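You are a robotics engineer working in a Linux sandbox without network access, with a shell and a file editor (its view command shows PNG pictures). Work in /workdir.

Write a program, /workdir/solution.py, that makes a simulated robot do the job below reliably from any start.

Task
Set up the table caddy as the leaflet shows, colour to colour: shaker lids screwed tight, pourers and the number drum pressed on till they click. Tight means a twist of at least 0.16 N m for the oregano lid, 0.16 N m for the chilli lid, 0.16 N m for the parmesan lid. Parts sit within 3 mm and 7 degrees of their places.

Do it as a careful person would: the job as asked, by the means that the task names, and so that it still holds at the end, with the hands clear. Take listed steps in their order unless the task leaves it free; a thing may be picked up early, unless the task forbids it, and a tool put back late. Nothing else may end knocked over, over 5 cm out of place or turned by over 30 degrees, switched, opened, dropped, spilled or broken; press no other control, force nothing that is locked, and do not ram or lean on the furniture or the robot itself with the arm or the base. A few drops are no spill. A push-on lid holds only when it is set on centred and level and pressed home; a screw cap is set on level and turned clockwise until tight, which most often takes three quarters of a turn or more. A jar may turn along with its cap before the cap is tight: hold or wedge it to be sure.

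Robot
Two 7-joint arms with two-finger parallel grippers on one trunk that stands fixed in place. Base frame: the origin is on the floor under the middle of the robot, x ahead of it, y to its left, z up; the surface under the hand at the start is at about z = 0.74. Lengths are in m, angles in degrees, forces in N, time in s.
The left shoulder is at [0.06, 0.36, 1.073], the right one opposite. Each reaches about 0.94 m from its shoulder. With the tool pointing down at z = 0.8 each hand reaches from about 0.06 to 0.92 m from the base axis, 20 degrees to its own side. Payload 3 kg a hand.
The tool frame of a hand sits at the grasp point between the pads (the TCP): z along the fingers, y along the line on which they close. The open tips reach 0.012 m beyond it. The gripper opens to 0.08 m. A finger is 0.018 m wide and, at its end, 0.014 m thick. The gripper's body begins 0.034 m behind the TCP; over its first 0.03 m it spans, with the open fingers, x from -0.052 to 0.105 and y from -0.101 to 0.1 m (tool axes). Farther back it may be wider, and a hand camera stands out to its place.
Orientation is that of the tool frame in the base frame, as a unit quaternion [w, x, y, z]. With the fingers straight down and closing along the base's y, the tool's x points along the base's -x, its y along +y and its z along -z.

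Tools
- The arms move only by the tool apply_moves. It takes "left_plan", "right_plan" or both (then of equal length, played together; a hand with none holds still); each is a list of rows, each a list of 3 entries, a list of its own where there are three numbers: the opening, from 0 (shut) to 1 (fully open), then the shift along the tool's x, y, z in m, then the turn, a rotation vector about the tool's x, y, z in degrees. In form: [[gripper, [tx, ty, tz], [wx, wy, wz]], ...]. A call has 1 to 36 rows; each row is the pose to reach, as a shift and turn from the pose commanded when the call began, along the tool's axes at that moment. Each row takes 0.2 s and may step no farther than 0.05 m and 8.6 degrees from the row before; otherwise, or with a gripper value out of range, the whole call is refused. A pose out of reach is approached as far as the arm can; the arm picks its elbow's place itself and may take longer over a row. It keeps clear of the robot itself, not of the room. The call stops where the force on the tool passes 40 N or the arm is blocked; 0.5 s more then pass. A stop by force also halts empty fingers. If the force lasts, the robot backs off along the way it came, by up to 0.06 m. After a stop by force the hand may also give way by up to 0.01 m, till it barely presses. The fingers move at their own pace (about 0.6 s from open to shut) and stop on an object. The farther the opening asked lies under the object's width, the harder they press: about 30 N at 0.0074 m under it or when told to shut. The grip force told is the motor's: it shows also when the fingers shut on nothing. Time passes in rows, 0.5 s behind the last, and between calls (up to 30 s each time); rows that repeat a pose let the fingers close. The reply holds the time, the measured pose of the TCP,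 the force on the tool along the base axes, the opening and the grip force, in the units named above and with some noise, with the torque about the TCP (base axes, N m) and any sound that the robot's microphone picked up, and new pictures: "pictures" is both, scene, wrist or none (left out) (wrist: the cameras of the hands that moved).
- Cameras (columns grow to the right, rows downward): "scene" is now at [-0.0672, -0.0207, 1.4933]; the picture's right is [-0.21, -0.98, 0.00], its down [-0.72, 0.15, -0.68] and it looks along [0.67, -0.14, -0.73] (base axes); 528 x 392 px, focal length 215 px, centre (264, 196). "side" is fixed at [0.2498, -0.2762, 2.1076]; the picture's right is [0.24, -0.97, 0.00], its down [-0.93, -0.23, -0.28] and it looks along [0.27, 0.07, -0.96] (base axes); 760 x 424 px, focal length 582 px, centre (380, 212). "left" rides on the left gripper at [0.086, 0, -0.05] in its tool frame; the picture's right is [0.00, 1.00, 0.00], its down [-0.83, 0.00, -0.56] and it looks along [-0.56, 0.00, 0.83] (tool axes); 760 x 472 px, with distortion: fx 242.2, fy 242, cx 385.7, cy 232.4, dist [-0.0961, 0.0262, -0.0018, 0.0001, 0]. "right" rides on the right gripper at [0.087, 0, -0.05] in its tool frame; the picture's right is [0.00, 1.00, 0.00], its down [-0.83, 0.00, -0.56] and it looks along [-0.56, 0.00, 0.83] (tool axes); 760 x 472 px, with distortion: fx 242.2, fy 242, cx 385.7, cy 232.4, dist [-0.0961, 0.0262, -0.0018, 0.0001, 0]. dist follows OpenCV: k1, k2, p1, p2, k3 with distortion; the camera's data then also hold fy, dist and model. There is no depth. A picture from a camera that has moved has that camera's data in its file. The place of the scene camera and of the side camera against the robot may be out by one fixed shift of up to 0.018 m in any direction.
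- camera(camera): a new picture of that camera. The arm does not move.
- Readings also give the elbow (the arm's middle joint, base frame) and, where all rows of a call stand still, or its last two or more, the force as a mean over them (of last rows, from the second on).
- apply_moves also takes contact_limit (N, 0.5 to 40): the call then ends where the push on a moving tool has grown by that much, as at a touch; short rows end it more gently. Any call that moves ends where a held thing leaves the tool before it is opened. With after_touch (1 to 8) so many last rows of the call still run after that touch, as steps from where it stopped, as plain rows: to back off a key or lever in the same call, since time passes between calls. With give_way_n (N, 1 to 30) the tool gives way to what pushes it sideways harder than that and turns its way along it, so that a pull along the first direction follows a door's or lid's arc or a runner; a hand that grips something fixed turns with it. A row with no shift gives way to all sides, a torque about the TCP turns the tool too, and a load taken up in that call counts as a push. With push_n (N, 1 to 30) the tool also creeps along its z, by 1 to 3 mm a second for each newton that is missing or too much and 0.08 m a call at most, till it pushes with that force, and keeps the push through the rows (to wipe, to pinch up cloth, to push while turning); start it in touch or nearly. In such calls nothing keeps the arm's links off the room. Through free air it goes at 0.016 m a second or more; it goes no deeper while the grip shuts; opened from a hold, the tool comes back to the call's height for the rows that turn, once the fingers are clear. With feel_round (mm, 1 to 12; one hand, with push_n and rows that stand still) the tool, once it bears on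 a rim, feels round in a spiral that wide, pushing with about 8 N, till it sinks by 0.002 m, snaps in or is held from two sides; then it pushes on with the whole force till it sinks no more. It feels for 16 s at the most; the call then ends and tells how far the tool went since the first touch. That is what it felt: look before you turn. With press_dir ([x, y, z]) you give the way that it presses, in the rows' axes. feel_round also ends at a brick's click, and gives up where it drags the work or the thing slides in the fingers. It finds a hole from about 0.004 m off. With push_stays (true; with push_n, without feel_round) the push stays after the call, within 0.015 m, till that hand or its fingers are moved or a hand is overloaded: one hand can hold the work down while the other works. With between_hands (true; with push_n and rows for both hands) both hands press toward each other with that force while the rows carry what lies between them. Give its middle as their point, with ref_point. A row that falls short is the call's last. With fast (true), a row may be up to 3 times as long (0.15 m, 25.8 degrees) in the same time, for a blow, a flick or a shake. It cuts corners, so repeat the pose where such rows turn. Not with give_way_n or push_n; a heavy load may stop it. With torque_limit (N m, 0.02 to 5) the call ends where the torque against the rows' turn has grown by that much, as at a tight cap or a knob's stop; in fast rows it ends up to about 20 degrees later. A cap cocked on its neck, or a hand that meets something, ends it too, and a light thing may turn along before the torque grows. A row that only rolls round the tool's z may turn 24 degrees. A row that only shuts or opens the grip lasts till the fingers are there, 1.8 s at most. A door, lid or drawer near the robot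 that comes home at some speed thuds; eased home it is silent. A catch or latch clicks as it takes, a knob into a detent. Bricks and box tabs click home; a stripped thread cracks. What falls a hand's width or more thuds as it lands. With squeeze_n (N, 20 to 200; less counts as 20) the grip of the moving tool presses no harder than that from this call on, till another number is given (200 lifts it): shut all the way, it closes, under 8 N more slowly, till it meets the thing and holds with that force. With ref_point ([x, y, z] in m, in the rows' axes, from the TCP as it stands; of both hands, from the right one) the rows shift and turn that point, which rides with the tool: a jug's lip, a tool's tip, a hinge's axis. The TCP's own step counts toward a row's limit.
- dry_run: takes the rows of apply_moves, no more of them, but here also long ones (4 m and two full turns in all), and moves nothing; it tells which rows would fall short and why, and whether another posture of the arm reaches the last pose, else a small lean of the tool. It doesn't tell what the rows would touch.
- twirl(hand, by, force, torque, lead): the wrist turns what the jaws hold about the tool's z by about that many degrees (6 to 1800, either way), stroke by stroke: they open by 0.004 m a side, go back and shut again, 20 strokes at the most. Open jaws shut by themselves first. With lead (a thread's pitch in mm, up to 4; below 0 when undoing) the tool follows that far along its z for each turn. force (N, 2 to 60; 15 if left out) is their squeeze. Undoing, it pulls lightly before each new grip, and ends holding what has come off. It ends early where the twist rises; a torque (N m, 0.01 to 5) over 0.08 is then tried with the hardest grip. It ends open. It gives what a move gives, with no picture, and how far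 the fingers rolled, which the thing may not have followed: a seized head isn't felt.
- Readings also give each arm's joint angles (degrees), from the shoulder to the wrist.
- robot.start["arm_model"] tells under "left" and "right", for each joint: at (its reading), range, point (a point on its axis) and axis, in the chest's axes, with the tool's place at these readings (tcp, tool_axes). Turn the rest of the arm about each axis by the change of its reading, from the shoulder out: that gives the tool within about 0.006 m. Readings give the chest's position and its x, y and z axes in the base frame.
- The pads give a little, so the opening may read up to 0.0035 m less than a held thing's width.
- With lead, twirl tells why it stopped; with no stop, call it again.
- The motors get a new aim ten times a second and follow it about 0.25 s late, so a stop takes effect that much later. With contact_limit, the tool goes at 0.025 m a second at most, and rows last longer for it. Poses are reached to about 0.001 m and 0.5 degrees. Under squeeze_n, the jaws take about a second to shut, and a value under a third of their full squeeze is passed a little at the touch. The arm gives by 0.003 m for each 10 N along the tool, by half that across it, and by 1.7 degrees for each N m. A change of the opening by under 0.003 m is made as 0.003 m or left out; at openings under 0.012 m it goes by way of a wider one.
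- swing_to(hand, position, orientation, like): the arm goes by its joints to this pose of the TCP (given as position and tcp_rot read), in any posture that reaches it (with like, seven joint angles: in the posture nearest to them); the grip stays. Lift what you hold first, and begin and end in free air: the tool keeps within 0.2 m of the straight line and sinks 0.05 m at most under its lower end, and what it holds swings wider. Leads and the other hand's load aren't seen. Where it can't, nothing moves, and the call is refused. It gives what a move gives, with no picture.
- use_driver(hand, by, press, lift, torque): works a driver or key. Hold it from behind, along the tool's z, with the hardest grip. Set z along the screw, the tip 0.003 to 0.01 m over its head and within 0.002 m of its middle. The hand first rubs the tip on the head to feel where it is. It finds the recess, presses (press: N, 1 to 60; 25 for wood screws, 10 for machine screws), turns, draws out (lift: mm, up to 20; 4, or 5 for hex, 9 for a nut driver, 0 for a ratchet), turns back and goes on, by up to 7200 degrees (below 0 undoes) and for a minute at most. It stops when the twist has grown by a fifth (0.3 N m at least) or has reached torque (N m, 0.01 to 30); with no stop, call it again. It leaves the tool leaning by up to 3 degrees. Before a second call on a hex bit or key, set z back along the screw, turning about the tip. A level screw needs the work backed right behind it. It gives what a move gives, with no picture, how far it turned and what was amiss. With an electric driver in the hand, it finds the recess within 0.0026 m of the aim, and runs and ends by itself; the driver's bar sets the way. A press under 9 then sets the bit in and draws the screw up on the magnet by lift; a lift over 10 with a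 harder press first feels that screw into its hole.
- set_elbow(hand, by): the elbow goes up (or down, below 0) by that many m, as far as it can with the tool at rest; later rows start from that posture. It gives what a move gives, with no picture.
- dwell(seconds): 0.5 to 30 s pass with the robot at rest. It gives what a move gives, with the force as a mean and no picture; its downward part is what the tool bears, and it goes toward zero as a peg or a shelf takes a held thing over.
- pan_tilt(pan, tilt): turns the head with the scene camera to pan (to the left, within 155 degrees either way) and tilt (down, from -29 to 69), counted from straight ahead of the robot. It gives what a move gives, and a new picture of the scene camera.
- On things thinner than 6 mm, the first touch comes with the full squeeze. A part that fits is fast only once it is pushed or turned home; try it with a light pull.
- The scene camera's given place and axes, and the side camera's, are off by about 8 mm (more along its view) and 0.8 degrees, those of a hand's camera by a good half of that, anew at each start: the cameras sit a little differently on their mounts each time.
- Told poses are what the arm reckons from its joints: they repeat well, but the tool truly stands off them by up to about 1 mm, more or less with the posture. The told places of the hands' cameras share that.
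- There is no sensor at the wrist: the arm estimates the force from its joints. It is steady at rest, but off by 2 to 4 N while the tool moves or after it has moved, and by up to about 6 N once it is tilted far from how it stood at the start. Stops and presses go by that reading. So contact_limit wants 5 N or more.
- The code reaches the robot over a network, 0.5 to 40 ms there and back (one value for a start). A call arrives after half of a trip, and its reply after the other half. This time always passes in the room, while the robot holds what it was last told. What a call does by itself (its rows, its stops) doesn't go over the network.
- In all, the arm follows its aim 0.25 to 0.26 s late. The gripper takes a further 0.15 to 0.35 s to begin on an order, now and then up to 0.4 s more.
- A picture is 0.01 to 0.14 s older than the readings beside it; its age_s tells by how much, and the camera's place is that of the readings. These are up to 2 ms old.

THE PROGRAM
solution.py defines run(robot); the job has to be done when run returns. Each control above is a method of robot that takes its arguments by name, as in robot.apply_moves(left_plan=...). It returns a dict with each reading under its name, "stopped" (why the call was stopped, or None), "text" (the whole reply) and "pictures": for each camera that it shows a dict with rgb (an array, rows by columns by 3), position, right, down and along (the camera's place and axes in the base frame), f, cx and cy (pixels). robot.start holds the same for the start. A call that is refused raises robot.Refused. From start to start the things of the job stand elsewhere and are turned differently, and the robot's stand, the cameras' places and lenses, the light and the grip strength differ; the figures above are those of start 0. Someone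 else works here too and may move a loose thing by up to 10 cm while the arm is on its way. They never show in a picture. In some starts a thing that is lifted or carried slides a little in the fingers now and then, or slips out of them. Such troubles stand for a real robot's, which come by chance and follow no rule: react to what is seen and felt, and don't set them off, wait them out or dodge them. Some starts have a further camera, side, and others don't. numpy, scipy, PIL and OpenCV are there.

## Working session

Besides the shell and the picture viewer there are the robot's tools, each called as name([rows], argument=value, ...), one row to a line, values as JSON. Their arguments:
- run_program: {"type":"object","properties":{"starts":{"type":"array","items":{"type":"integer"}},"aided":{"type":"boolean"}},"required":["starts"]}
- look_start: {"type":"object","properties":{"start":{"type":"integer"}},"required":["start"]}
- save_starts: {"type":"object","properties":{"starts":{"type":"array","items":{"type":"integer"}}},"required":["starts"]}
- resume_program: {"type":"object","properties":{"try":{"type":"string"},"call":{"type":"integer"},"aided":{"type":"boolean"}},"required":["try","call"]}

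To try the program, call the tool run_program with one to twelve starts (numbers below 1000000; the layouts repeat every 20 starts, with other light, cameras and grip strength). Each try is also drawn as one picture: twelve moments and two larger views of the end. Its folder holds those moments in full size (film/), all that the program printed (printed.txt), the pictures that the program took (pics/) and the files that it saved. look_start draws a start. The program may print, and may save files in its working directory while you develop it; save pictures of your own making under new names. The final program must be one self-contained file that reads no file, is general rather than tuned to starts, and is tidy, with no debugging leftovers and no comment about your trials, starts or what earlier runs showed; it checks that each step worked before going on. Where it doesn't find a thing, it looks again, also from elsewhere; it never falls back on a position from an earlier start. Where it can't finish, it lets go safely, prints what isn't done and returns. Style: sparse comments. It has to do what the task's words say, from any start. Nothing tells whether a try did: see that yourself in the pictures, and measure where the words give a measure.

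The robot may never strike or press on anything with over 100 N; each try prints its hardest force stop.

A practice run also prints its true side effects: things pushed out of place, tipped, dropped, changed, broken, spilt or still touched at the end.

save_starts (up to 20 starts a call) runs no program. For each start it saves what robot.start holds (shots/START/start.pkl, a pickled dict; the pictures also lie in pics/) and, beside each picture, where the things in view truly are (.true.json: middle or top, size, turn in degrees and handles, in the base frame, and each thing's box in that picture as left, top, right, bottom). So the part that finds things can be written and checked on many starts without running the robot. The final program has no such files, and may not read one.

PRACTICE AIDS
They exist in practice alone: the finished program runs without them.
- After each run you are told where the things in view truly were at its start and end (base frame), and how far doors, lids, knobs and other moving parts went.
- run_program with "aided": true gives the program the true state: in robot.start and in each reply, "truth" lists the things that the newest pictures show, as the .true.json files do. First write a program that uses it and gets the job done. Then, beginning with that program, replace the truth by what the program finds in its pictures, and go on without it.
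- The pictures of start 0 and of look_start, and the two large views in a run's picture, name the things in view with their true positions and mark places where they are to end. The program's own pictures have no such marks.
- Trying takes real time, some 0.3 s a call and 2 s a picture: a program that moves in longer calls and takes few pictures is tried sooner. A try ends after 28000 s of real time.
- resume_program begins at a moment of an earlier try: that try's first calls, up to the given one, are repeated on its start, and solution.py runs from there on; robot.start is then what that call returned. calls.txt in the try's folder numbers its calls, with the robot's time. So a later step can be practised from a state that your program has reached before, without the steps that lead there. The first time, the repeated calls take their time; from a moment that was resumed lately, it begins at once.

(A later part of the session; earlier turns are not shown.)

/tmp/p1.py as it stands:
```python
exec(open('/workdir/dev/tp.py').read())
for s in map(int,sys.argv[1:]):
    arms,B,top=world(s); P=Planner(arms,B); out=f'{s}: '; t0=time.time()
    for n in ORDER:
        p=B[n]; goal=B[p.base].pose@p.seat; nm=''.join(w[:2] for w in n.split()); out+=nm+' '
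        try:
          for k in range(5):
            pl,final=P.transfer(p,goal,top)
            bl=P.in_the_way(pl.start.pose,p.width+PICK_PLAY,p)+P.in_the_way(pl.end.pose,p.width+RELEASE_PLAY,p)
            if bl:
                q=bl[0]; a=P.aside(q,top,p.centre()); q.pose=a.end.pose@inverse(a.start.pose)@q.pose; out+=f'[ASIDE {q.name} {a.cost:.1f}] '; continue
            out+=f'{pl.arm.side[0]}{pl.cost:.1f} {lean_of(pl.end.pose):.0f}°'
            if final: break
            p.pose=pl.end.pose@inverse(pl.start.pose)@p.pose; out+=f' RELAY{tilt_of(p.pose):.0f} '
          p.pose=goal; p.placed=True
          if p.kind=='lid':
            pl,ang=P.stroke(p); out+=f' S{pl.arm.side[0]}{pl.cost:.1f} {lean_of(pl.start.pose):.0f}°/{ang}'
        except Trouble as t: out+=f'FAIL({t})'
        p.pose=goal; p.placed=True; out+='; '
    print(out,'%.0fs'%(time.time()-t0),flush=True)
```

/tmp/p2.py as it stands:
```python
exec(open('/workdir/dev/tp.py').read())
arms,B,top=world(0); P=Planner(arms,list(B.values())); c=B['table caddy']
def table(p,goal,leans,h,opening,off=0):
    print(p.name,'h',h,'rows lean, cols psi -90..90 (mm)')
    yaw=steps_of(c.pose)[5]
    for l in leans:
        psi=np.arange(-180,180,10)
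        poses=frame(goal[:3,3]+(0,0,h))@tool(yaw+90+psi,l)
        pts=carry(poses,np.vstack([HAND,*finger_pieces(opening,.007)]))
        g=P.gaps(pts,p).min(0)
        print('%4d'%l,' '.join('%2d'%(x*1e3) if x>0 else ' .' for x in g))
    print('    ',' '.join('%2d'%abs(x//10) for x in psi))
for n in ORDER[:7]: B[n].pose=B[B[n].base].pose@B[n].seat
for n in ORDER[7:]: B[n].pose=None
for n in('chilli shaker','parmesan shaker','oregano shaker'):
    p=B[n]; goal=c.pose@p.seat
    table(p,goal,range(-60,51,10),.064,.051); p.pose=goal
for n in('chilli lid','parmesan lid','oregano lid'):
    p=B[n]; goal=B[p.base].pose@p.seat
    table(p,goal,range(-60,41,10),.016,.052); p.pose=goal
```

```bash
cd /workdir && cat src/p1.py
```

```text
"""Sets up the table caddy in the leaflet's order, guided by the wrist cameras."""
from collections import namedtuple
from itertools import cycle, product

import cv2
import numpy as np
from scipy.ndimage import gaussian_filter, gaussian_filter1d, maximum_filter
from scipy.spatial.transform import Rotation

cv2.setNumThreads(1)
RANDOM = np.random.default_rng(0)

TABLE = 0.74
DECK, WELL_FLOOR = 0.026, 0.008
RIM, RIM_WIDTH = (0, 0.0782, 0.025), 0.0116  # where the caddy can be pinched, behind the napkin slot
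WELLS = {  # x, y in the caddy's frame, then the half sides of a slot or the radius of a round well
    "oil cruet": (-0.098, 0.048, 0, 0, 0.02465),
    "vinegar cruet": (0.098, 0.048, 0, 0, 0.02465),
    "napkin bundle": (0, 0.056, 0.05144, 0.01644, 0),
    "number post": (0, 0.006, 0.0103, 0.0103, 0),
    "oregano shaker": (-0.098, -0.048, 0, 0, 0.02267),
    "chilli shaker": (-0.033, -0.048, 0, 0, 0.02267),
    "parmesan shaker": (0.033, -0.048, 0, 0, 0.02267),
    "toothpick dispenser": (0.098, -0.048, 0, 0, 0.01668),
}
LIQUIDS, SPICES = ("oil", "vinegar"), ("oregano", "chilli", "parmesan")
SIDE_LEANS = (45, 55, 65, 75, 90, 110, -65, -75, -90, -110, -130)
ORDER = ["oil cruet", "vinegar cruet", "oil pourer", "vinegar pourer", "napkin bundle", "number post", "number drum",
         "chilli shaker", "parmesan shaker", "oregano shaker", "chilli lid", "parmesan lid", "oregano lid",
         "toothpick dispenser"]
COLOURS = {"oil": "yellow", "vinegar": "purple", "oregano": "green", "chilli": "red", "parmesan": "blue"}
FILLINGS = {"oregano": "olive", "chilli": "rust", "parmesan": "cream"}


# ---------------------------------------------------------------- geometry

def frame(position=(0, 0, 0), rotation=(0, 0, 0)):
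    """Poses (4 x 4) from positions and rotation vectors in degrees."""
    position, rotation = np.broadcast_arrays(np.asarray(position, float), np.asarray(rotation, float))
    pose = np.zeros(position.shape[:-1] + (4, 4))
    turns = Rotation.from_rotvec(rotation.reshape(-1, 3).copy(), degrees=True)
    pose[..., :3, :3] = turns.as_matrix().reshape(position.shape + (3,))
    pose[..., :3, 3] = position
    pose[..., 3, 3] = 1
    return pose


def frame_along(position, axes):
    return frame(position, Rotation.from_matrix(np.transpose(axes)).as_rotvec(degrees=True))


def up(height):
    return frame(np.multiply.outer(height, (0, 0, 1)))


def spin(degrees):
    return frame(rotation=np.multiply.outer(degrees, (0, 0, 1)))


def pitch(degrees):
    return frame(rotation=np.multiply.outer(degrees, (0, 1, 0)))


def tool(heading, lean):
    """Fingers down, then tipped forward by lean (the camera sinks) and turned to heading."""
    return spin(heading) @ pitch(180 - np.asarray(lean))


inverse = np.linalg.inv


def carry(pose, points):
    return points @ np.swapaxes(pose[..., :3, :3], -1, -2) + pose[..., None, :3, 3]


def steps_of(pose):
    """The shift and the rotation vector in degrees of one pose."""
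    return np.r_[pose[:3, 3], Rotation.from_matrix(pose[:3, :3]).as_rotvec(degrees=True)]


def unit(vectors):
    return vectors / (np.linalg.norm(vectors, axis=-1, keepdims=True) + 1e-12)


def tilt_of(pose):
    return np.degrees(np.arccos(np.clip(pose[..., 2, 2], -1, 1)))


def ramp(value, low, high):
    return np.clip((value - low) / (high - low), 0, 1)


def contour(a, b, r, spacing):
    """Points and outward normals round a circle of radius r or a rectangle of half sides a, b."""
    if r:
        angles = np.linspace(0, 2 * np.pi, max(8, round(2 * np.pi * r / spacing)), endpoint=False)
        normals = np.stack([np.cos(angles), np.sin(angles), 0 * angles], 1)
        return r * normals, normals
    points, normals = [], []
    for normal, offset, half in (((1, 0), a, b), ((0, 1), b, a), ((-1, 0), a, b), ((0, -1), b, a)):
        count = max(2, round(2 * half / spacing))
        for along in (np.arange(count) + 0.5 - count / 2) * 2 * half / count:
            points.append((normal[0] * offset - normal[1] * along, normal[1] * offset + normal[0] * along, 0))
            normals.append((*normal, 0))
    return np.array(points), np.array(normals, float)


def box_points(low, high, spacing):
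    axes = [np.linspace(a, b, 2 + int((b - a) / spacing)) for a, b in zip(low, high)]
    grid = np.stack(np.meshgrid(*axes), -1).reshape(-1, 3)
    return grid[(np.isclose(grid, low) | np.isclose(grid, high)).any(1)]


class Solid(namedtuple("Solid", "low high r a b side ends", defaults=(0, 0, 0, None, None))):
    """A cylinder (r) or a box (half sides a, b) on a body's z axis, with the tints of its faces."""

    def gap(self, points, overhang=False):
        """Distances from the solid; with overhang, the room under it counts as taken."""
        x, y = abs(points[..., 0]) - self.a, abs(points[..., 1]) - self.b
        flat = np.hypot(np.maximum(x, 0), np.maximum(y, 0)) + np.minimum(np.maximum(x, y), 0) - self.r
        tall = np.maximum(self.low - overhang - points[..., 2], points[..., 2] - self.high)
        return np.hypot(np.maximum(flat, 0), np.maximum(tall, 0)) + np.minimum(np.maximum(flat, tall), 0)

    def corners(self):
        if self.r:
            rim = contour(0, 0, self.r, self.r / 2)[0]
        else:
            rim = np.array([(x, y, 0) for x in (-self.a, self.a) for y in (-self.b, self.b)])
        return np.vstack([rim + (0, 0, self.low), rim + (0, 0, self.high)])

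    def skin(self):
        rim = contour(self.a, self.b, self.r, 0.013)[0]
        heights = np.linspace(self.low, self.high, 2 + int((self.high - self.low) / 0.013))
        return np.vstack([rim + (0, 0, z) for z in heights])

    def marks(self, spacing):
        """Sample points of the tinted faces as (tint, points, normals)."""
        rim, normals = contour(self.a, self.b, self.r, spacing)
        if self.side:
            count = max(2, round((self.high - self.low) / spacing))
            for z in self.low + (np.arange(count) + 0.5) * (self.high - self.low) / count:
                yield self.side, rim + (0, 0, z), normals
        if self.ends:
            face = np.vstack([0.85 * rim, 0.45 * rim[::2]])
            for z, way in ((self.low, -1), (self.high, 1)):
                yield self.ends, face + (0, 0, z), np.tile((0, 0, way), (len(face), 1))

    def outline(self, eye):
        """Borders of the tinted region as seen from eye, as (points, tangents, outward directions)."""
        rim, normals = contour(self.a, self.b, self.r, 0.002)
        tangents = np.cross((0, 0, 1), normals)
        facing = (unit(eye - rim - (0, 0, self.high)) * normals).sum(1)
        for z, way in ((self.low, -1), (self.high, 1)):
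            if self.ends and (eye[2] - z) * way > 0:
                shown = facing < 0
                yield rim[shown] + (0, 0, z), tangents[shown], normals[shown]
            elif self.side:
                shown = facing > 0.05
                yield rim[shown] + (0, 0, z), tangents[shown], np.tile((0, 0, way), (shown.sum(), 1))
        if not self.side:
            return
        if self.r:
            half = np.arccos(min(1, self.r / np.hypot(*eye[:2])))
            angles = np.arctan2(eye[1], eye[0]) + np.array([-half, half] if half else [])
            flanks = [(self.r * n, n) for n in np.stack([np.cos(angles), np.sin(angles), 0 * angles], 1)]
        else:
            flanks = []
            for x, y in ((1, 1), (1, -1), (-1, 1), (-1, -1)):
                sees_x, sees_y = eye[0] * x > self.a, eye[1] * y > self.b
                if sees_x != sees_y:
                    flanks.append((np.array([x * self.a, y * self.b, 0]), (0, y, 0) if sees_x else (x, 0, 0)))
        heights = np.arange(self.low + 0.001, self.high, 0.002)[:, None] * (0, 0, 1)
        for foot, normal in flanks:
            yield foot + heights, np.tile((0, 0, 1), (len(heights), 1)), np.tile(normal, (len(heights), 1))


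class Body:
    """A thing on the table. Its frame sits in the middle of its base, with z along its axis.

    turns: how many turns about that axis look alike (0: all). tilts: the tilts of the axis that it can rest at.
    """

    def __init__(self, name, solids, turns=0, tilts=(0,)):
        self.name, self.kind = name, name.split()[-1]
        self.solids, self.turns, self.tilts = solids, turns, tilts
        self.pose, self.placed, self.base = None, False, None
        self.corners = np.vstack([solid.corners() for solid in solids])
        self.height = self.corners[:, 2].max()
        self.radius = np.hypot(*self.corners[:, :2].T).max()
        self.key = max(solids, key=lambda solid: (solid.side not in (None, "filled", "white"), solid.side == "white"))
        self.heart = np.array([[0, 0, (self.key.low + self.key.high) / 2]])

    @property
    def loose(self):
        return self.base is not None and not self.placed

    def stance(self, tilt):
        """The pose at rest on the table, centred on the origin, with the axis tilted toward x."""
        rest = pitch(tilt) @ spin(90 * (tilt > 0 and self.key.a > self.key.b)) @ frame(-self.heart[0])
        return up(TABLE - carry(rest, self.corners)[:, 2].min()) @ rest

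    def tipped(self, tilt):
        """The pose that it would rest in at another tilt, on the same spot."""
        heading = np.degrees(np.arctan2(self.pose[1, 2], self.pose[0, 2]))
        return frame(carry(self.pose, self.heart)[0] * (1, 1, 0), (0, 0, heading)) @ self.stance(tilt)

    def centre(self):
        return carry(self.pose, up(self.height / 2)[:3, 3])[0]

    def gap(self, points):
        local = carry(inverse(self.pose).astype(points.dtype), points)
        return np.min([solid.gap(local, bool(self.pose[2, 2] > 0.9)) for solid in self.solids], 0)

    def marks(self):
        spacing = max(0.007, self.radius / 8, self.height / 12)
        return [mark for solid in self.solids for mark in solid.marks(spacing)]

    def surround(self, pose):
        """Marks of the bare table just round the body."""
        corners = carry(pose, self.corners)
        angles = np.radians(np.arange(0, 360, 15))
        ways = np.stack([np.cos(angles), np.sin(angles)], 1)
        ring = cv2.convexHull((corners[:, None, :2] + 0.007 * ways).reshape(-1, 2).astype(np.float32))[:, 0]
        ring = np.vstack([ring, ring[:1]])
        run = np.r_[0, np.linalg.norm(np.diff(ring, axis=0), axis=1).cumsum()]
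        stops = np.linspace(0, run[-1], 32, endpoint=False)
        points = np.stack([np.interp(stops, run, ring[:, 0]), np.interp(stops, run, ring[:, 1]), 0 * stops + TABLE], 1)
        outward = unit(np.cross(np.roll(points, -1, 0) - np.roll(points, 1, 0), (0, 0, 1)))
        normals = unit(outward * min(0.04, corners[:, 2].max() - TABLE) + (0, 0, 0.007))
        return "table", carry(inverse(pose), points), normals @ pose[:3, :3]

    def outline(self, eye):
        for solid in self.solids:
            if solid.side == self.key.side or solid.ends:
                for piece in solid.outline(eye):
                    yield (solid.side or solid.ends, *piece)


class Caddy(Body):
    def __init__(self, parts):
        super().__init__("table caddy", [Solid(0, DECK, a=0.135, b=0.084, side="wood")], turns=1)
        self.parts = parts

    @property
    def empty(self):
        return [name for name in WELLS if not self.parts[name].placed]

    def marks(self):
        grid = np.stack(np.meshgrid(np.linspace(-0.129, 0.129, 13), np.linspace(-0.079, 0.079, 9), [DECK]), -1)
        grid = grid.reshape(-1, 3)
        marks = []
        for name, (x, y, a, b, r) in WELLS.items():
            grid = grid[Solid(0, 1, r, a, b).gap(grid - (x, y, 0)) > 0.002]
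            colour = COLOURS.get(name.split()[0])
            if colour and len(self.empty) == len(WELLS):
                marks.append((colour, contour(0, 0, 0.009, 1)[0] + (x, y, WELL_FLOOR)))
        return [(tint, points, np.tile((0, 0, 1), (len(points), 1))) for tint, points in [("wood", grid)] + marks]

    def outline(self, eye):
        rim, normals = contour(self.key.a, self.key.b, 0, 0.004)
        far = ((eye - rim) * normals).sum(1) < 0
        yield "wood", rim[far] + (0, 0, DECK), np.cross((0, 0, 1), normals[far]), normals[far]
        for name in self.empty:
            x, y, a, b, r = WELLS[name]
            rim, normals = contour(a, b, r, 0.003)
            yield "light", rim + (x, y, DECK), np.cross((0, 0, 1), normals), -normals


class Leaflet(Body):
    """The tent card, with its printed face toward -y."""

    def __init__(self):
        slabs = [Solid(z, z + 0.0265, a=0.21, b=0.0965 * (1 - z / 0.265), side="white")
                 for z in np.arange(10) * 0.0265]
        super().__init__("leaflet", slabs, turns=1)

    def marks(self):
        x, part = np.meshgrid(np.linspace(-0.203, 0.203, 15), (0.02, 0.1, 0.25, 0.45, 0.7, 0.97))
        points = np.stack([x, -0.0965 * (1 - part), 0.265 * part], -1).reshape(-1, 3)
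        return [("white", points, np.tile((0, -0.94, 0.34), (len(points), 1)))]


def finger_pieces(opening, spacing):
    """Points on the convex pieces of both fingers."""
    pieces = []
    for low, high in ((-0.008, 0.012), (-0.021, -0.008), (-0.034, -0.021)):
        x, part, z = box_points((-0.009, 0, low), (0.009, 0.016, high), spacing).T
        inner, outer = (np.interp(z, (-0.021, -0.008, 0.012), ys) for ys in ((0.005, 0, 0), (0.026, 0.017, 0.014)))
        y = opening / 2 + inner + (outer - inner) * part / 0.016
        pieces += [np.stack([x, y, z], 1), np.stack([x, -y, z], 1)]
    return pieces


def tip_depth(lean):
    """How far the fingertips of a leaning hand reach below the TCP."""
    return 0.012 * np.cos(np.radians(lean)) + 0.009 * abs(np.sin(np.radians(lean)))


PALM = [box_points(low, high, spacing) for low, high, spacing in (
    ((-0.019, -0.102, -0.05), (0.019, 0.1, -0.034), 0.01), ((-0.024, -0.103, -0.105), (0.024, 0.1, -0.05), 0.013))]
HAND = np.vstack(PALM + [
    box_points((-0.052, -0.017, -0.085), (-0.028, 0.017, -0.048), 0.01),
    carry(frame((0.087, 0, -0.05), (0, -34, 0)), box_points((-0.0125,) * 3, (0.0125,) * 3, 0.009)),
    np.linspace((0.02, 0, -0.08), (0.08, 0, -0.052), 10),
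    box_points((-0.045, -0.045, -0.16), (0.045, 0.085, -0.115), 0.02)])


Grip = namedtuple("Grip", "pose width cost")


class Part(Body):
    """A body that goes onto a base: seat is its place there, and entry how far it sinks to get there.

    width: how wide it is where it was last gripped. faint: it is there, though close pictures show it poorly.
    """

    def __init__(self, name, solids, width, base=None, seat=0, entry=DECK - WELL_FLOOR, **traits):
        super().__init__(name, solids, **traits)
        self.width, self.base, self.entry = width, base or "table caddy", entry
        self.relayed = self.tight = self.faint = False
        self.seat = up(seat) if base else frame((*WELLS[name][:2], WELL_FLOOR))
        self.skin = np.vstack([solid.skin() for solid in solids])
        self.grips = []

    def allow(self, heights, leans, offsets=(0,), best=10, cost=0, width=None):
        """Adds the ways to hold it that keep the palm and the camera off it and the fingertips off the table."""
        width = width or self.width
        for height, lean, offset in product(heights, leans, offsets):
            if abs(lean) < 45:
                height = max(height, tip_depth(lean) + 0.002)
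            else:
                offset -= np.sign(lean) * max(0, tip_depth(90 - abs(lean)) + 0.002 - width / 2)
            pose = frame((offset, 0, height)) @ tool(0, lean)
            if min(solid.gap(carry(pose, HAND)).min() for solid in self.solids) > 0.003:
                self.grips.append(Grip(pose, width, cost + abs(lean - best) / 30 + 10 * abs(offset)))
        return self

    def allow_fallen(self, *heights):
        """Adds grips from the side, for when it has fallen over."""
        return self.allow(heights, SIDE_LEANS, best=60, cost=8, width=2 * self.key.r)


def make_parts():
    """The parts in the order in which they are looked for, the most distinct ones first."""
    parts = [Part("napkin bundle", [
        Solid(0, 0.036, a=0.05, b=0.015, side="white"), Solid(0.036, 0.06, a=0.05, b=0.015, side="blue"),
        Solid(0.06, 0.085, a=0.05, b=0.015, side="white", ends="white")], 0.03, turns=2)
        .allow([0.075], range(-40, 21, 10), np.arange(-4, 5) * 0.008, best=0)]
    for fill in SPICES:
        colour = COLOURS[fill]
        parts.append(Part(fill + " lid", [Solid(0, 0.016, 0.0225, side=colour, ends=colour)], 0.045,
                          fill + " shaker", 0.069, 0.007).allow([0], (-40, -30, -20, -10, 0, 10, 18, 25)))
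    for fill in LIQUIDS:
        parts.append(Part(fill + " cruet", [
            Solid(0.005, 0.0365, 0.024, side="filled"), Solid(0.0365, 0.064, 0.0243, side=COLOURS[fill]),
            Solid(0.064, 0.085, 0.024, side="filled"), Solid(0, 0.095, 0.024),
            Solid(0.095, 0.108, 0.019), Solid(0.108, 0.13, 0.011)], 0.022)
            .allow([0.123], range(-20, 31, 10), best=15).allow_fallen(0.05, 0.065))
    for fill in SPICES:
        parts.append(Part(fill + " shaker", [
            Solid(0.005, 0.031, 0.022, side="filled"), Solid(0.031, 0.047, 0.0223, side=COLOURS[fill]),
            Solid(0.047, 0.058, 0.022, side="filled"), Solid(0.057, 0.057, 0.0194, ends=FILLINGS[fill]),
            Solid(0, 0.064, 0.022), Solid(0.064, 0.076, 0.019)], 0.044)
            .allow((0.062, 0.068), range(-40, 41, 10)).allow_fallen(0.04, 0.054))
    for fill in LIQUIDS:
        parts.append(Part(fill + " pourer", [
            Solid(0, 0.019, 0.015, side=COLOURS[fill], ends=COLOURS[fill]),
            Solid(0.024, 0.052, 0.001, side="filled"), Solid(0.019, 0.052, 0.0023)], 0.03,
            fill + " cruet", 0.117, 0.013, tilts=(90, 111)).allow([0.011], SIDE_LEANS, best=45))
    parts.append(Part("number post", [
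        Solid(0, 0.13, a=0.01, b=0.01, side="wood", ends="wood"), Solid(0.13, 0.142, 0.004, side="yellow")], 0.02,
        turns=4, tilts=(90,)).allow([0.118], range(-20, 31, 10))
        .allow((0.015, 0.04, 0.065, 0.085, 0.1, 0.118), SIDE_LEANS, best=45))
    parts.append(Part("number drum", [Solid(0, 0.04, 0.021, side="white", ends="white")], 0.042,
                      "number post", 0.13, 0.012).allow([0.026], range(-30, 31, 10)).allow_fallen(0.026))
    parts.append(Part("toothpick dispenser", [
        Solid(0, 0.05, 0.016, side="white"), Solid(0.05, 0.064, 0.013, side="filled"),
        Solid(0.05, 0.072, 0.016)], 0.032)
        .allow([0.054], range(-40, 41, 10)).allow_fallen(0.036, 0.054))
    return {part.name: part for part in parts}
```

```bash
cd /workdir && cat src/p2.py; cat dev/build.py; cat dev/harness.py 2>/dev/null | head -150; ls dev; ls
```

```text
# ---------------------------------------------------------------- vision

GRID, EDGE_WEIGHT = 0.005, 0.15
TABLE_COLOUR = np.array([0.87, 1, 1.11])
HUES = {  # hue, how far it may be off, least saturation
    "red": (2, 12, 0.3), "wood": (28, 11, 0.25), "yellow": (50, 9, 0.35),
    "green": (135, 35, 0.18), "blue": (219, 14, 0.33), "purple": (292, 28, 0.25),
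    "olive": (80, 22, 0.04), "rust": (11, 11, 0.12), "cream": (51, 11, 0.06),
}
TINTS = [*HUES, "white", "table", "filled", "light"]


def classify(rgb, balance):
    """How well each colour fits each tint, from 0 to 1."""
    even = (rgb * balance + 4).astype(np.float32)
    hue, colourful, _ = np.moveaxis(cv2.cvtColor(even.reshape(1, -1, 3), cv2.COLOR_RGB2HSV).reshape(even.shape), -1, 0)
    fit = {}
    for name, (middle, width, least) in HUES.items():
        off_hue = abs((hue - middle + 180) % 360 - 180)
        fit[name] = ramp(off_hue, width * 1.3, width * 0.7) * ramp(colourful, least, least + 0.15)
    cool = np.log(even[..., 2] / even[..., 0])
    level = ramp(abs(np.log(even[..., 1] ** 2 / even[..., 0] / even[..., 2]) - 0.03), 0.2, 0.1)
    burnt = ramp(rgb.max(-1), 244, 252) * ramp(colourful, 0.35, 0.25)
    table = ramp(cool, 0.09, 0.19) * ramp(cool, 0.5, 0.4) * level
    white = ramp(cool, 0.19, 0.09) * ramp(cool, -0.4, -0.25) * level
    fit["table"] = np.maximum(table, 0.6 * burnt)
    fit["white"] = white * (1 - burnt) + np.minimum(white + 0.1, 0.5) * burnt
    fit["filled"] = (1 - table) * (1 - 0.5 * burnt)
    fit["light"] = np.log(even[..., 0]) / np.log(300)
    return np.stack([fit[name] for name in TINTS])


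class Camera:
    """A wrist camera: its lens, its mount on the hand and its colour cast."""

    def __init__(self, picture, hand):
        self.focal = np.array([picture["f"], picture.get("fy", picture["f"])], np.float32)
        self.middle = np.array([picture["cx"], picture["cy"]], np.float32)
        self.bend = np.array(picture.get("dist", np.zeros(5)), np.float32)
        self.mount = inverse(hand) @ self.told(picture)
        self.told_mount = self.mount.copy()
        self.balance = self.palette = None

    @staticmethod
    def told(picture):
        return frame_along(picture["position"], [picture["right"], picture["down"], picture["along"]])

    def pixels(self, local):
        depth = np.maximum(local[..., 2], 0.1 * abs(local[..., :2]).max(-1) + 1e-6)
        x, y = local[..., 0] / depth, local[..., 1] / depth
        k1, k2, p1, p2, k3 = self.bend
        r = np.minimum(x * x + y * y, 6)
        gain = 1 + r * (k1 + r * (k2 + r * k3))
        bent = [x * gain + 2 * p1 * x * y + p2 * (r + 2 * x * x), y * gain + p1 * (r + 2 * y * y) + 2 * p2 * x * y]
        return np.stack(bent, -1) * self.focal + self.middle

    def balance_on_table(self, views):
        grid = np.stack(np.meshgrid(np.arange(0.45, 0.8, 0.005), np.arange(-0.45, 0.4, 0.005), [TABLE]), -1)
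        colours = []
        for view in views:
            row, column, inside = view.lookup(grid.reshape(-1, 3))
            colours.append(view.rgb[row[inside], column[inside]])
        colours = np.vstack(colours).astype(float)
        colours = colours[(colours.max(1) < 245) & (colours[:, 1] > 60) & (colours[:, 2] > 0.9 * colours[:, 0])]
        self.balance = TABLE_COLOUR / np.median(colours / colours[:, 1:2], 0)
        cube = np.stack(np.meshgrid(*[np.arange(64) * 4 + 1.5] * 3, indexing="ij"), -1).reshape(-1, 3)
        self.palette = (255 * classify(cube, self.balance)).astype(np.uint8)


class View:
    """One wrist picture, with the pose and the opening of the hand that took it."""

    def __init__(self, camera, picture, position, opening):
        self.camera, self.opening, self.rgb = camera, opening, np.ascontiguousarray(picture["rgb"])
        self.hand = camera.told(picture) @ inverse(camera.told_mount)
        self.hand[:3, 3] = position
        coarse = (cv2.GaussianBlur(self.rgb, (3, 3), 0.7) >> 2).astype(np.int32)
        self.shades = coarse[..., 0] << 12 | coarse[..., 1] << 6 | coarse[..., 2]
        self.clear = np.ones(self.shades.shape, np.uint8)
        self.hide([])

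    @property
    def pose(self):
        return self.hand @ self.camera.mount

    def project(self, points):
        return self.camera.pixels(carry(inverse(self.pose).astype(points.dtype), points))

    def lookup(self, points):
        """Row and column of each point, and whether it is in plain sight."""
        pixels = np.rint(self.project(points)).astype(np.int32)
        row, column = (np.clip(pixels[..., 1 - k], 0, self.shades.shape[k] - 1) for k in (0, 1))
        return row, column, (row == pixels[..., 1]) & (column == pixels[..., 0]) & (self.clear[row, column] > 0)

    def tint(self, points, tints):
        row, column, seen = self.lookup(points)
        return self.camera.palette[tints, self.shades[row, column]] / np.float32(255), seen

    def hide(self, bodies):
        """Masks out the hand and the given bodies."""
        self.clear[:] = 0
        self.clear[4:-4, 4:-4] = 1
        front = PALM[0][PALM[0][:, 2] > -0.035]
        strips = [front[abs(front[:, 1] - y) < 0.03] for y in np.arange(-0.08, 0.09, 0.04)]
        pieces = finger_pieces(self.opening, 0.01) + [np.vstack([strip, strip * (1, 1, 2)]) for strip in strips]
        outlines = [self.project(carry(self.hand, piece)) for piece in pieces]
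        for body in bodies:
            local = carry(inverse(self.pose) @ body.pose, body.corners)
            if local[:, 2].max() > 0.02:
                outlines.append(self.camera.pixels(local[local[:, 2] > 0]))
        for outline in outlines:
            hull = cv2.convexHull(np.rint(outline).astype(np.int32))
            cv2.fillConvexPoly(self.clear, hull, 0)
            cv2.polylines(self.clear, [hull], True, 0, 5)


class Matcher:
    """Rates poses of a body by how well the pictures show its tints there."""

    def __init__(self, body, views, rest=None):
        marks = body.marks() + ([body.surround(rest)] if rest is not None else [])
        self.body, self.views = body, views
        self.tints = np.concatenate([[TINTS.index(tint)] * len(points) for tint, points, _ in marks])
        self.points, self.normals = (np.vstack([mark[k] for mark in marks]).astype(np.float32) for k in (1, 2))
        groups = (self.tints[:, None] == np.unique(self.tints)).astype(np.float32)
        self.groups = groups / groups.sum(0)

    def rate(self, poses):
        """Scores from 0 to 1."""
        poses = poses.astype(np.float32)
        points = carry(poses, self.points)
        normals = self.normals @ np.swapaxes(poses[:, :3, :3], 1, 2)
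        agree = shown = 0
        for view in self.views:
            ray = view.pose[:3, 3].astype(np.float32) - points
            distance = np.sqrt((ray * ray).sum(-1))
            value, seen = view.tint(points, self.tints)
            facing = np.maximum((ray * normals).sum(-1) / distance - 0.1, 0)
            weight = seen * facing * np.minimum(0.3 / distance, 1.5) ** 2
            agree, shown = agree + (weight * value) @ self.groups, shown + weight @ self.groups
        fits = (agree + 0.4 * 0.015) / (shown + 0.015)
        return np.exp(np.log(fits + 0.01).mean(1))

    def search(self, pose, shifts, turn, heading=0, rounds=4, count=200):
        """Cross-entropy search over shifts along and across a heading, and over turns about the vertical."""
        pivot = frame(carry(pose, self.body.heart)[0], (0, 0, heading))
        middle, spread = np.zeros(6), np.array([*shifts, 0, 0, 0, turn])
        for _ in range(rounds):
            tries = np.vstack([middle, middle + spread * RANDOM.standard_normal((count, 6))])
            poses = pivot @ frame(tries[:, :3], tries[:, 3:]) @ inverse(pivot) @ pose
            scores = self.rate(poses)
            best = np.argsort(-scores)[:count // 12]
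            middle, spread = tries[best[0]], 0.2 * spread + 0.7 * tries[best].std(0)
        return poses[best[0]]

    def settle(self, pose):
        """Fits a resting pose to the edges. The score then counts both tints and edges."""
        turning = 4 if self.body.turns or tilt_of(pose) > 45 else 0
        pivot = frame(carry(pose, self.body.heart)[0])
        fit = align(self.body, pose, self.views, (0.004, 0.004, 0, 0, 0, turning), pivot, reaches=(6, 3))
        return np.sqrt(self.rate(fit.pose[None])[0] * (fit.close + 2) / (fit.traced + 10)), fit.pose


def plane(height, centre=(0.58, -0.05), reach=(0.4, 0.75)):
    xs, ys = (np.arange(c - r, c + r, GRID) for c, r in zip(centre, reach))
    return np.stack(np.meshgrid(xs, ys, [height], indexing="ij"), -1)[:, :, 0].astype(np.float32)


def evidence(views, grid, tint):
    """How strongly the views agree on the tint at each point of the grid."""
    agree = shown = 0
    for view in views:
        value, seen = view.tint(grid, TINTS.index(tint))
        weight = seen / ((grid - view.pose[:3, 3]) ** 2).sum(-1)
        agree, shown = agree + weight * value, shown + weight
    return agree / (shown + 2)


def table_top(views):
    """The outline of the table top."""
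    grid = plane(TABLE)
    bare = (gaussian_filter(evidence(views, grid, "table"), 2) > 0.5).astype(np.uint8)
    _, labels, stats, _ = cv2.connectedComponentsWithStats(bare)
    return cv2.convexHull(grid[labels == 1 + stats[1:, cv2.CC_STAT_AREA].argmax()][:, :2].copy())


def inside(outline, spot):
    return cv2.pointPolygonTest(outline, (float(spot[0]), float(spot[1])), True)


def find(body, views, others, tilt, table, **area):
    """The score of the best pose of the body at rest on the table, and that pose."""
    for view in views:
        view.hide(others)
    rest, lying = body.stance(tilt), tilt % 180 > 0
    grid = plane(carry(rest, body.heart)[0, 2], **area)
    on_top = np.zeros(grid.shape[:2], np.uint8)
    cv2.fillConvexPoly(on_top, np.rint((table[:, 0, ::-1] - grid[0, 0, 1::-1]) / GRID).astype(np.int32), 1)
    strength = gaussian_filter(on_top * evidence(views, grid, body.key.side), max(2, body.radius / 0.01))
    peaks = np.argwhere((strength == maximum_filter(strength, 7)) & (strength > 0.05))
    spots = [grid[i, j] * (1, 1, 0) for i, j in sorted(peaks, key=lambda peak: -strength[tuple(peak)])]
    spots = [spot for spot in spots if all(other.gap(spot + (0, 0, TABLE + 0.008))[0] > 0.005 for other in others)]
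    headings = np.arange(0, 180 if body.turns == 2 else 360, 10) if lying or body.turns else np.zeros(1)
    spread = np.array([body.height / 4, 0.005, 0] if lying else [max(0.012, body.radius / 4)] * 2 + [0])
    found = 0, None
    for spot in spots[:8]:
        near = sorted(views, key=lambda view: np.linalg.norm(view.pose[:3, 3] - spot - (0, 0, TABLE))
                      + 0.2 * (not view.lookup(spot[None] + (0, 0, TABLE + 0.03))[2][0]))[:6]
        matcher = Matcher(body, near, rest)
        shifts = spread * RANDOM.standard_normal((len(headings), 400 // len(headings) + 20, 3))
        poses = frame(spot) @ spin(headings)[:, None] @ frame(shifts) @ rest
        scores = matcher.rate(poses.reshape(-1, 4, 4)).reshape(poses.shape[:2])
        best = scores.max(1)
        tops = np.flatnonzero(best == maximum_filter(best, 9, mode="wrap"))
        for k in sorted(tops, key=lambda k: -best[k])[:3]:
            if best[k] > max(0.25, 0.6 * found[0]):
                start, turn = poses[k, scores[k].argmax()], 5 * (len(headings) > 1)
                score, pose = matcher.settle(matcher.search(start, 0.7 * spread[:2], turn, headings[k], count=120))
                if score > found[0] and inside(table, pose[:2, 3]) > 0:
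                    found = score, pose
    return found


def trace(body, pose, view, reach):
    """Finds the body's outline within reach pixels: model points, edge pixels and edge normals."""
    pieces = list(body.outline(carry(inverse(pose), view.pose[:3, 3])[0]))
    tints = np.concatenate([np.full(len(piece[1]), TINTS.index(piece[0])) for piece in pieces])
    points, tangents, outward = (np.vstack([piece[k] for piece in pieces]) for k in (1, 2, 3))
    pixels, ahead, beyond = (view.project(carry(pose, points + 1e-4 * way)) for way in (0, tangents, outward))
    along = unit(ahead - pixels)
    across = along[:, ::-1] * (1, -1)
    across *= np.sign(((beyond - pixels) * across).sum(1))[:, None]
    seen = view.lookup(carry(pose, points))[2]
    if not seen.any():
        return points[seen], pixels[seen], across[seen], 0
    tints, points, pixels, along, across = (item[seen] for item in (tints, points, pixels, along, across))

    offsets = np.arange(-reach - 4, reach + 4.1, 0.5)
    line = pixels[:, None] + offsets[:, None] * across[:, None]
    colours = sum(cv2.remap(view.rgb, (line + k * along[:, None]).astype(np.float32), None, cv2.INTER_LINEAR,
                            borderMode=cv2.BORDER_REPLICATE).astype(np.float32) for k in (-1, 0, 1)) / 3
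    index = np.arange(len(points))
    fall = -gaussian_filter1d(classify(colours, view.camera.balance)[tints, index], 2, axis=1, order=1)
    fall /= np.where(tints == TINTS.index("light"), 0.002, 0.05)[:, None]
    rough = (np.minimum(fall, 3 + fall / 10) * (1 - 0.4 * (offsets / (reach + 4)) ** 2))[:, 8:-8].argmax(1) + 8

    # The colour change itself places the edge more exactly than the tint does.
    change = colours[index, rough + 5] - colours[index, rough - 5]
    slope = gaussian_filter1d((colours * unit(change)[:, None]).sum(2), 1.6, axis=1, order=1)
    window = rough[:, None] + np.arange(-4, 5)
    peak = window[index, slope[index[:, None], window].argmax(1)]
    left, top, right = (slope[index, peak + k] for k in (-1, 0, 1))
    offset = offsets[peak] + 0.25 * (left - right) / np.minimum(left - 2 * top + right, -1e-6)
    good = (fall[index, rough] > 1) & (top >= np.maximum(left, right)) & (top > 1) & (abs(offset) < reach)
    return points[good], (pixels + offset[:, None] * across)[good], across[good], len(points)


Fit = namedtuple("Fit", "pose traced close share")


def align(body, pose, views, sigma, pivot=None, reaches=(6, 3, 2), mount=None):
    """Fits a pose to the edges in the views. sigma: how far it may be off, along and about pivot's axes.

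    With mount, the same six figures for the cameras' places on the hands, which are then corrected too.
    """
    pivot = frame(pose[:3, 3]) if pivot is None else pivot
    mounts = {view.camera: view.camera.mount for view in views if mount}
    sigma = np.array([sigma] + [mount] * len(mounts), float)
    free = np.flatnonzero(sigma)

    def placed(state):
        steps = np.zeros(sigma.shape)
        steps.flat[free] = state * sigma.flat[free]
        change, *slips = frame(steps[:, :3], steps[:, 3:])
        for (camera, first), slip in zip(mounts.items(), slips):
            camera.mount = first @ slip
        return pivot @ change @ inverse(pivot) @ pose

    def misses(state):
        now = placed(state)
        return np.concatenate([((view.project(carry(now, points)) - pixels) * across).sum(1)
                               for view, (points, pixels, across, _) in zip(views, edges)])

    state = np.zeros(len(free))
    for reach in reaches:
        now = placed(state)
        edges = [trace(body, now, view, reach) for view in views]
        miss = misses(state)
        slopes = np.stack([(misses(state + 1e-3 * way) - miss) / 1e-3 for way in np.eye(len(free))], 1)
        step = np.zeros(len(free))
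        for scale in np.geomspace(reach, max(0.4, reach / 6), 6):
            weight = EDGE_WEIGHT / (1 + ((miss + slopes @ step) / scale) ** 2) ** 2
            normal = slopes.T @ (weight[:, None] * slopes) + np.eye(len(free))
            step = -np.linalg.solve(normal, slopes.T @ (weight * miss) + state)
        state = state + step
    close = int((abs(misses(state)) < 1).sum())
    traced = sum(edge[3] for edge in edges)
    return Fit(placed(state), traced, close, close / max(1, traced))
import sys
src=''.join(open(f'/workdir/src/p{i}.py').read() for i in (1,2,3,4))
if len(sys.argv)>1 and sys.argv[1]=='final': open('/workdir/solution.py','w').write(src)
else:
    resume=sys.argv[2] if len(sys.argv)>2 and sys.argv[2]!='-' else None
    extra=sys.argv[3] if len(sys.argv)>3 else ''
    open('/workdir/solution.py','w').write(src+open('/workdir/dev/harness.py').read()+f'\nRESUME = {resume!r}\n'+extra+'\n')


# ================= dev harness =================
import pickle, time, traceback, os
np.set_printoptions(precision=1, suppress=True, linewidth=220)
H = dict(log=[], looks=[], truth={}, n=0, t=0, job=None, phase='')


def say(*a):
    with open('dev.txt', 'a') as f: print(f"[{H['n']} {H['t']:.0f}s]", *a, file=f)


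_print = print
def print(*a, **k):
    if 'file' not in k:
        say('PRINT', *a)
        import sys
        e = sys.exc_info()[1]
        if e is not None and not isinstance(e, Trouble): say('TRACEBACK', traceback.format_exc())
    _print(*a, **k)


class Rec:
    def __init__(s, robot):
        s.__dict__.update(robot=robot, start=robot.start, Refused=robot.Refused)
        for t in robot.start.get('truth', []): H['truth'][t['name']] = t

    def __getattr__(s, n):
        if n.startswith('__'): raise AttributeError(n)
        def f(**kw):
            H['n'] += 1
            try: r = getattr(s.robot, n)(**kw)
            except s.Refused as e:
                say('REFUSED', n, e); H['n'] -= 1; raise
            H['t'] = r.get('time_s', H['t'])
            for t in r.get('truth', []): H['truth'][t['name']] = dict(t, n=H['n'])
            H['log'].append((H['n'], n, kw, {k: v for k, v in r.items() if k != 'pictures'}))
            if n != 'camera':
                extra = [l for l in r['text'].split('\n') if not l.startswith(('left_', 'right_', 'chest', 'head', 'time_s', 'left joints', 'right joints', 'pictures')) and 'changed by as much' not in l]
                extra = [l for l in extra if 'stops so far' not in l]
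                if extra: say('   >', n, ' | '.join(extra)[:260])
            return r
        return f


def terr(body, pose=None):
    t = H['truth'].get(body.name)
    pose = body.pose if pose is None else pose
    if not t or pose is None: return '?'
    d = (carry(pose, np.array([[0, 0, body.height / 2]]))[0] - t['centre']) * 1e3
    return f"{d} tilt {tilt_of(pose):.1f}/{t['tilt']}" + ('' if H['n'] - t.get('n', 0) < 2 else ' (old)')


def wrap(cls, name, before=None, after=None):
    old = getattr(cls, name)
    def new(self, *a, **k):
        if before: before(self, *a, **k)
        r = old(self, *a, **k)
        if after: after(self, r, *a, **k)
        return r
    setattr(cls, name, new)


def snap(arm, view):
    sc = H['job'].scene
    H['looks'].append(dict(n=H['n'], side=arm.side, hand=view.hand.copy(), opening=view.opening, mount=arm.camera.mount.copy(), phase=H['phase'],
        balance=arm.camera.balance, poses={k: None if b.pose is None else b.pose.copy() for k, b in sc.bodies.items()}, load=arm.load and arm.load.name, grasp=arm.grasp,
        placed=[k for k, b in sc.bodies.items() if b.placed], truth=dict(H['truth']), table=sc.table))


def phase(label):
    def f(self, *a, **k): H['phase'] = label
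    return f


def lean_of(p): return np.degrees(np.arctan2(-p[2, 0], -p[2, 2]))
def head_of(p): return np.degrees(np.arctan2(-p[0, 1], p[1, 1]))


def checkpoint(job, part):
    say('=====', part.name)
    keep = [(a.robot, a.camera.palette) for a in job.arms]; robot = job.robot; job.robot = None
    over = {k: job.__dict__.pop(k) for k in ('survey', 'make_room', 'install') if k in job.__dict__}
    for a in job.arms: a.robot = a.camera.palette = None
    try:
        import io
        class P(pickle.Pickler):
            def persistent_id(s, o): return o.__name__ if isinstance(o, type) and globals().get(o.__name__) is o and o.__module__ == Job.__module__ else None
        with open(f"state_{H['n']}.pkl", 'wb') as f: P(f).dump(job)
    except Exception as e: say('no checkpoint', e)
    for a, k in zip(job.arms, keep): a.robot, a.camera.palette = k
    job.robot = robot; job.__dict__.update(over)


def restore(path, robot):
    class U(pickle.Unpickler):
        def persistent_load(s, n): return globals()[n]
    job = U(open(path, 'rb')).load()
    cube = np.stack(np.meshgrid(*[np.arange(64) * 4 + 1.5] * 3, indexing="ij"), -1).reshape(-1, 3)
    for a in job.arms:
        a.robot = robot; a.camera.palette = (255 * classify(cube, a.camera.balance)).astype(np.uint8)
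    fresh = make_parts()
    for k, p in job.scene.parts.items():
        keep = {x: getattr(p, x) for x in ('pose', 'placed', 'relayed', 'tight', 'faint') if hasattr(p, x)}
        p.__dict__.update(fresh[k].__dict__); p.__dict__.update(keep)
    return job


def after_lower(job, h, arm, target, *a, **k):
    p = arm.load; T = H['truth']; s = ''
    if p and p.name in T and p.base in T:
        b = T[p.base]; g = carry(frame(b['centre'], (0, 0, b['yaw'])), p.seat[None, :3, 3])[0]
        d = (np.array(T[p.name]['centre']) - g) * 1e3; y = target[:3, 1]
        s = f"true off x {d @ np.cross((0, 0, 1), y):.1f} y {d @ y:.1f} z {T[p.name]['centre'][2]} tilt {T[p.name]['tilt']}"
    say(f'  lower h={h * 1e3:.1f}', 'stop' if arm.stopped else 'free', 'dev', (arm.pose - target)[:2, 3] * 1e3, 'F', arm.force, s)


def instrument():
    wrap(Arm, 'look', after=lambda arm, v: snap(arm, v))
    wrap(Job, 'install', before=checkpoint)
    wrap(Job, 'survey', after=lambda j, r: say('survey', '; '.join(f"{''.join(w[:2] for w in k.split())} {terr(b).split(' tilt')[0]}" for k, b in j.scene.bodies.items())))
    wrap(Job, 'hunt', before=lambda j, p, *a: (say('HUNT', p.name), phase('hunt')(j)), after=lambda j, r, p, *a: say(' hunted', terr(p)))
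    wrap(Scene, 'shows', before=phase('review'), after=lambda s, r, p, v: r or say(' UNSEEN', p.name, len(v)))
    wrap(Job, 'pick', before=lambda j, p, pl: (phase('pick ' + p.name)(j), say(f' pick {p.name} {pl.arm.side} cost {pl.cost:.1f} lean {lean_of(pl.start.pose):.0f}>{lean_of(pl.end.pose):.0f} head {head_of(pl.start.pose):.0f}>{head_of(pl.end.pose):.0f}')))
    wrap(Job, 'take_over', before=lambda j, a, p, g: (phase('closed ' + p.name)(j), say(f'  closed w={a.width}', terr(p))), after=lambda j, r, a, p, g: say('  grasp', terr(p, a.pose @ a.grasp), f'seen {a.seen.share:.2f}/{a.seen.traced}', steps_of(a.seen.pose @ inverse(a.grasp)) * ([1e3] * 3 + [1] * 3)))
    wrap(Job, 'seat', before=lambda j, pl: phase('seat ' + pl.arm.load.name)(j))
    wrap(Job, 'set_down', before=lambda j, arm, *a: (phase('down ' + arm.load.name)(j), say('  set down')))
    wrap(Job, 'screw', before=lambda j, p: phase('screw ' + p.name)(j), after=lambda j, r, p: say('  screwed', H['truth'].get(p.name, {}).get('centre')))
    wrap(Scene, 'load_in_view', after=lambda s, f, a, v, g, r: a.seen is not None and H['phase'][:6] != 'closed' and say(f'   load {f.share:.2f}/{f.traced}', steps_of(f.pose @ inverse(a.seen.pose)) * ([1e3] * 3 + [1] * 3), terr(a.load, v.hand @ a.grasp)))
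    wrap(Scene, 'measure', after=lambda s, f, b, v, *a, **k: H['phase'][:4] in ('seat', 'scre') and all(b is not x.load for x in H['job'].arms) and say(f'   {b.kind} {f.share:.2f}/{f.traced} moved', (f.pose - b.pose)[:3, 3] * 1e3, terr(b, f.pose)))
    wrap(Job, 'lower', after=after_lower)
    wrap(Job, 'press_home', after=lambda j, r, a, *x: a.load.kind in ('pourer', 'drum') and say('  press', r, a.force, H['truth'].get(a.load.name, {}).get('centre'), 'est', terr(a.load, a.pose @ a.grasp)))
    wrap(Arm, 'follow', after=lambda a, r, *x, **k: 'push_n' in k and H['phase'][:4] == 'scre' and say('   stroke z', a.pose[2, 3], a.force, [(t['centre'], t['yaw']) for t in (H['truth'].get(H['phase'][6:]), H['truth'].get(H['phase'][6:-3] + 'shaker')) if t]))
    wrap(Job, 'straighten', before=lambda j, p: phase('scre2 ' + p.name)(j), after=lambda j, r, p: say('  upright', [(t['centre'], t['tilt']) for t in (H['truth'].get(p.name), H['truth'].get(p.base)) if t], 'caddy', terr(j.scene.caddy)))
    wrap(Job, 'recover', before=lambda j, b: (say('RECOVER'), phase('recover')(j)))
    wrap(Job, 'make_room', before=phase('room'))
    wrap(Job, 'draw_caddy', after=lambda j, r, *a: say('drawn', terr(j.scene.caddy), H['truth'].get('table caddy')))
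    wrap(Job, 'clear_away', before=lambda j, p, *a: say(' aside', p.name))
    oldsettle, oldconfirm = Matcher.settle, Scene.confirm
    def confirm(s, part, views, *a):
        rec = []; before = part.pose
        Matcher.settle = lambda m, p: (rec.append(oldsettle(m, p)), rec[-1])[1]
        try: ok = oldconfirm(s, part, views, *a)
        finally: Matcher.settle = oldsettle
        d = np.linalg.norm((part.pose - before)[:3, 3])
        if not a or not ok or d > .005: say('   confirm', part.name, ok, f'{rec[0][0]:.2f}/{max(r[0] for r in rec):.2f}' if rec else 'unseen', f'moved {d * 1e3:.0f}', terr(part))
        return ok
    Scene.confirm = confirm
    old = Job.__init__
    def init(self, robot):
build.py
cam.py
harness.py
judge.py
kin.py
leaflets.pkl
lg.py
lids.py
mock.py
slides.py
sum.py
tp.py
tv.py
twist.py
x2.py
x3.py
x4.py
x_drop.py
x_fall.py
xcore.py
cal
dev
exp1.py
lib0.py
pics
runs
shots
solution.py
src
src_bak_020
src_bak_024
start0
v
```

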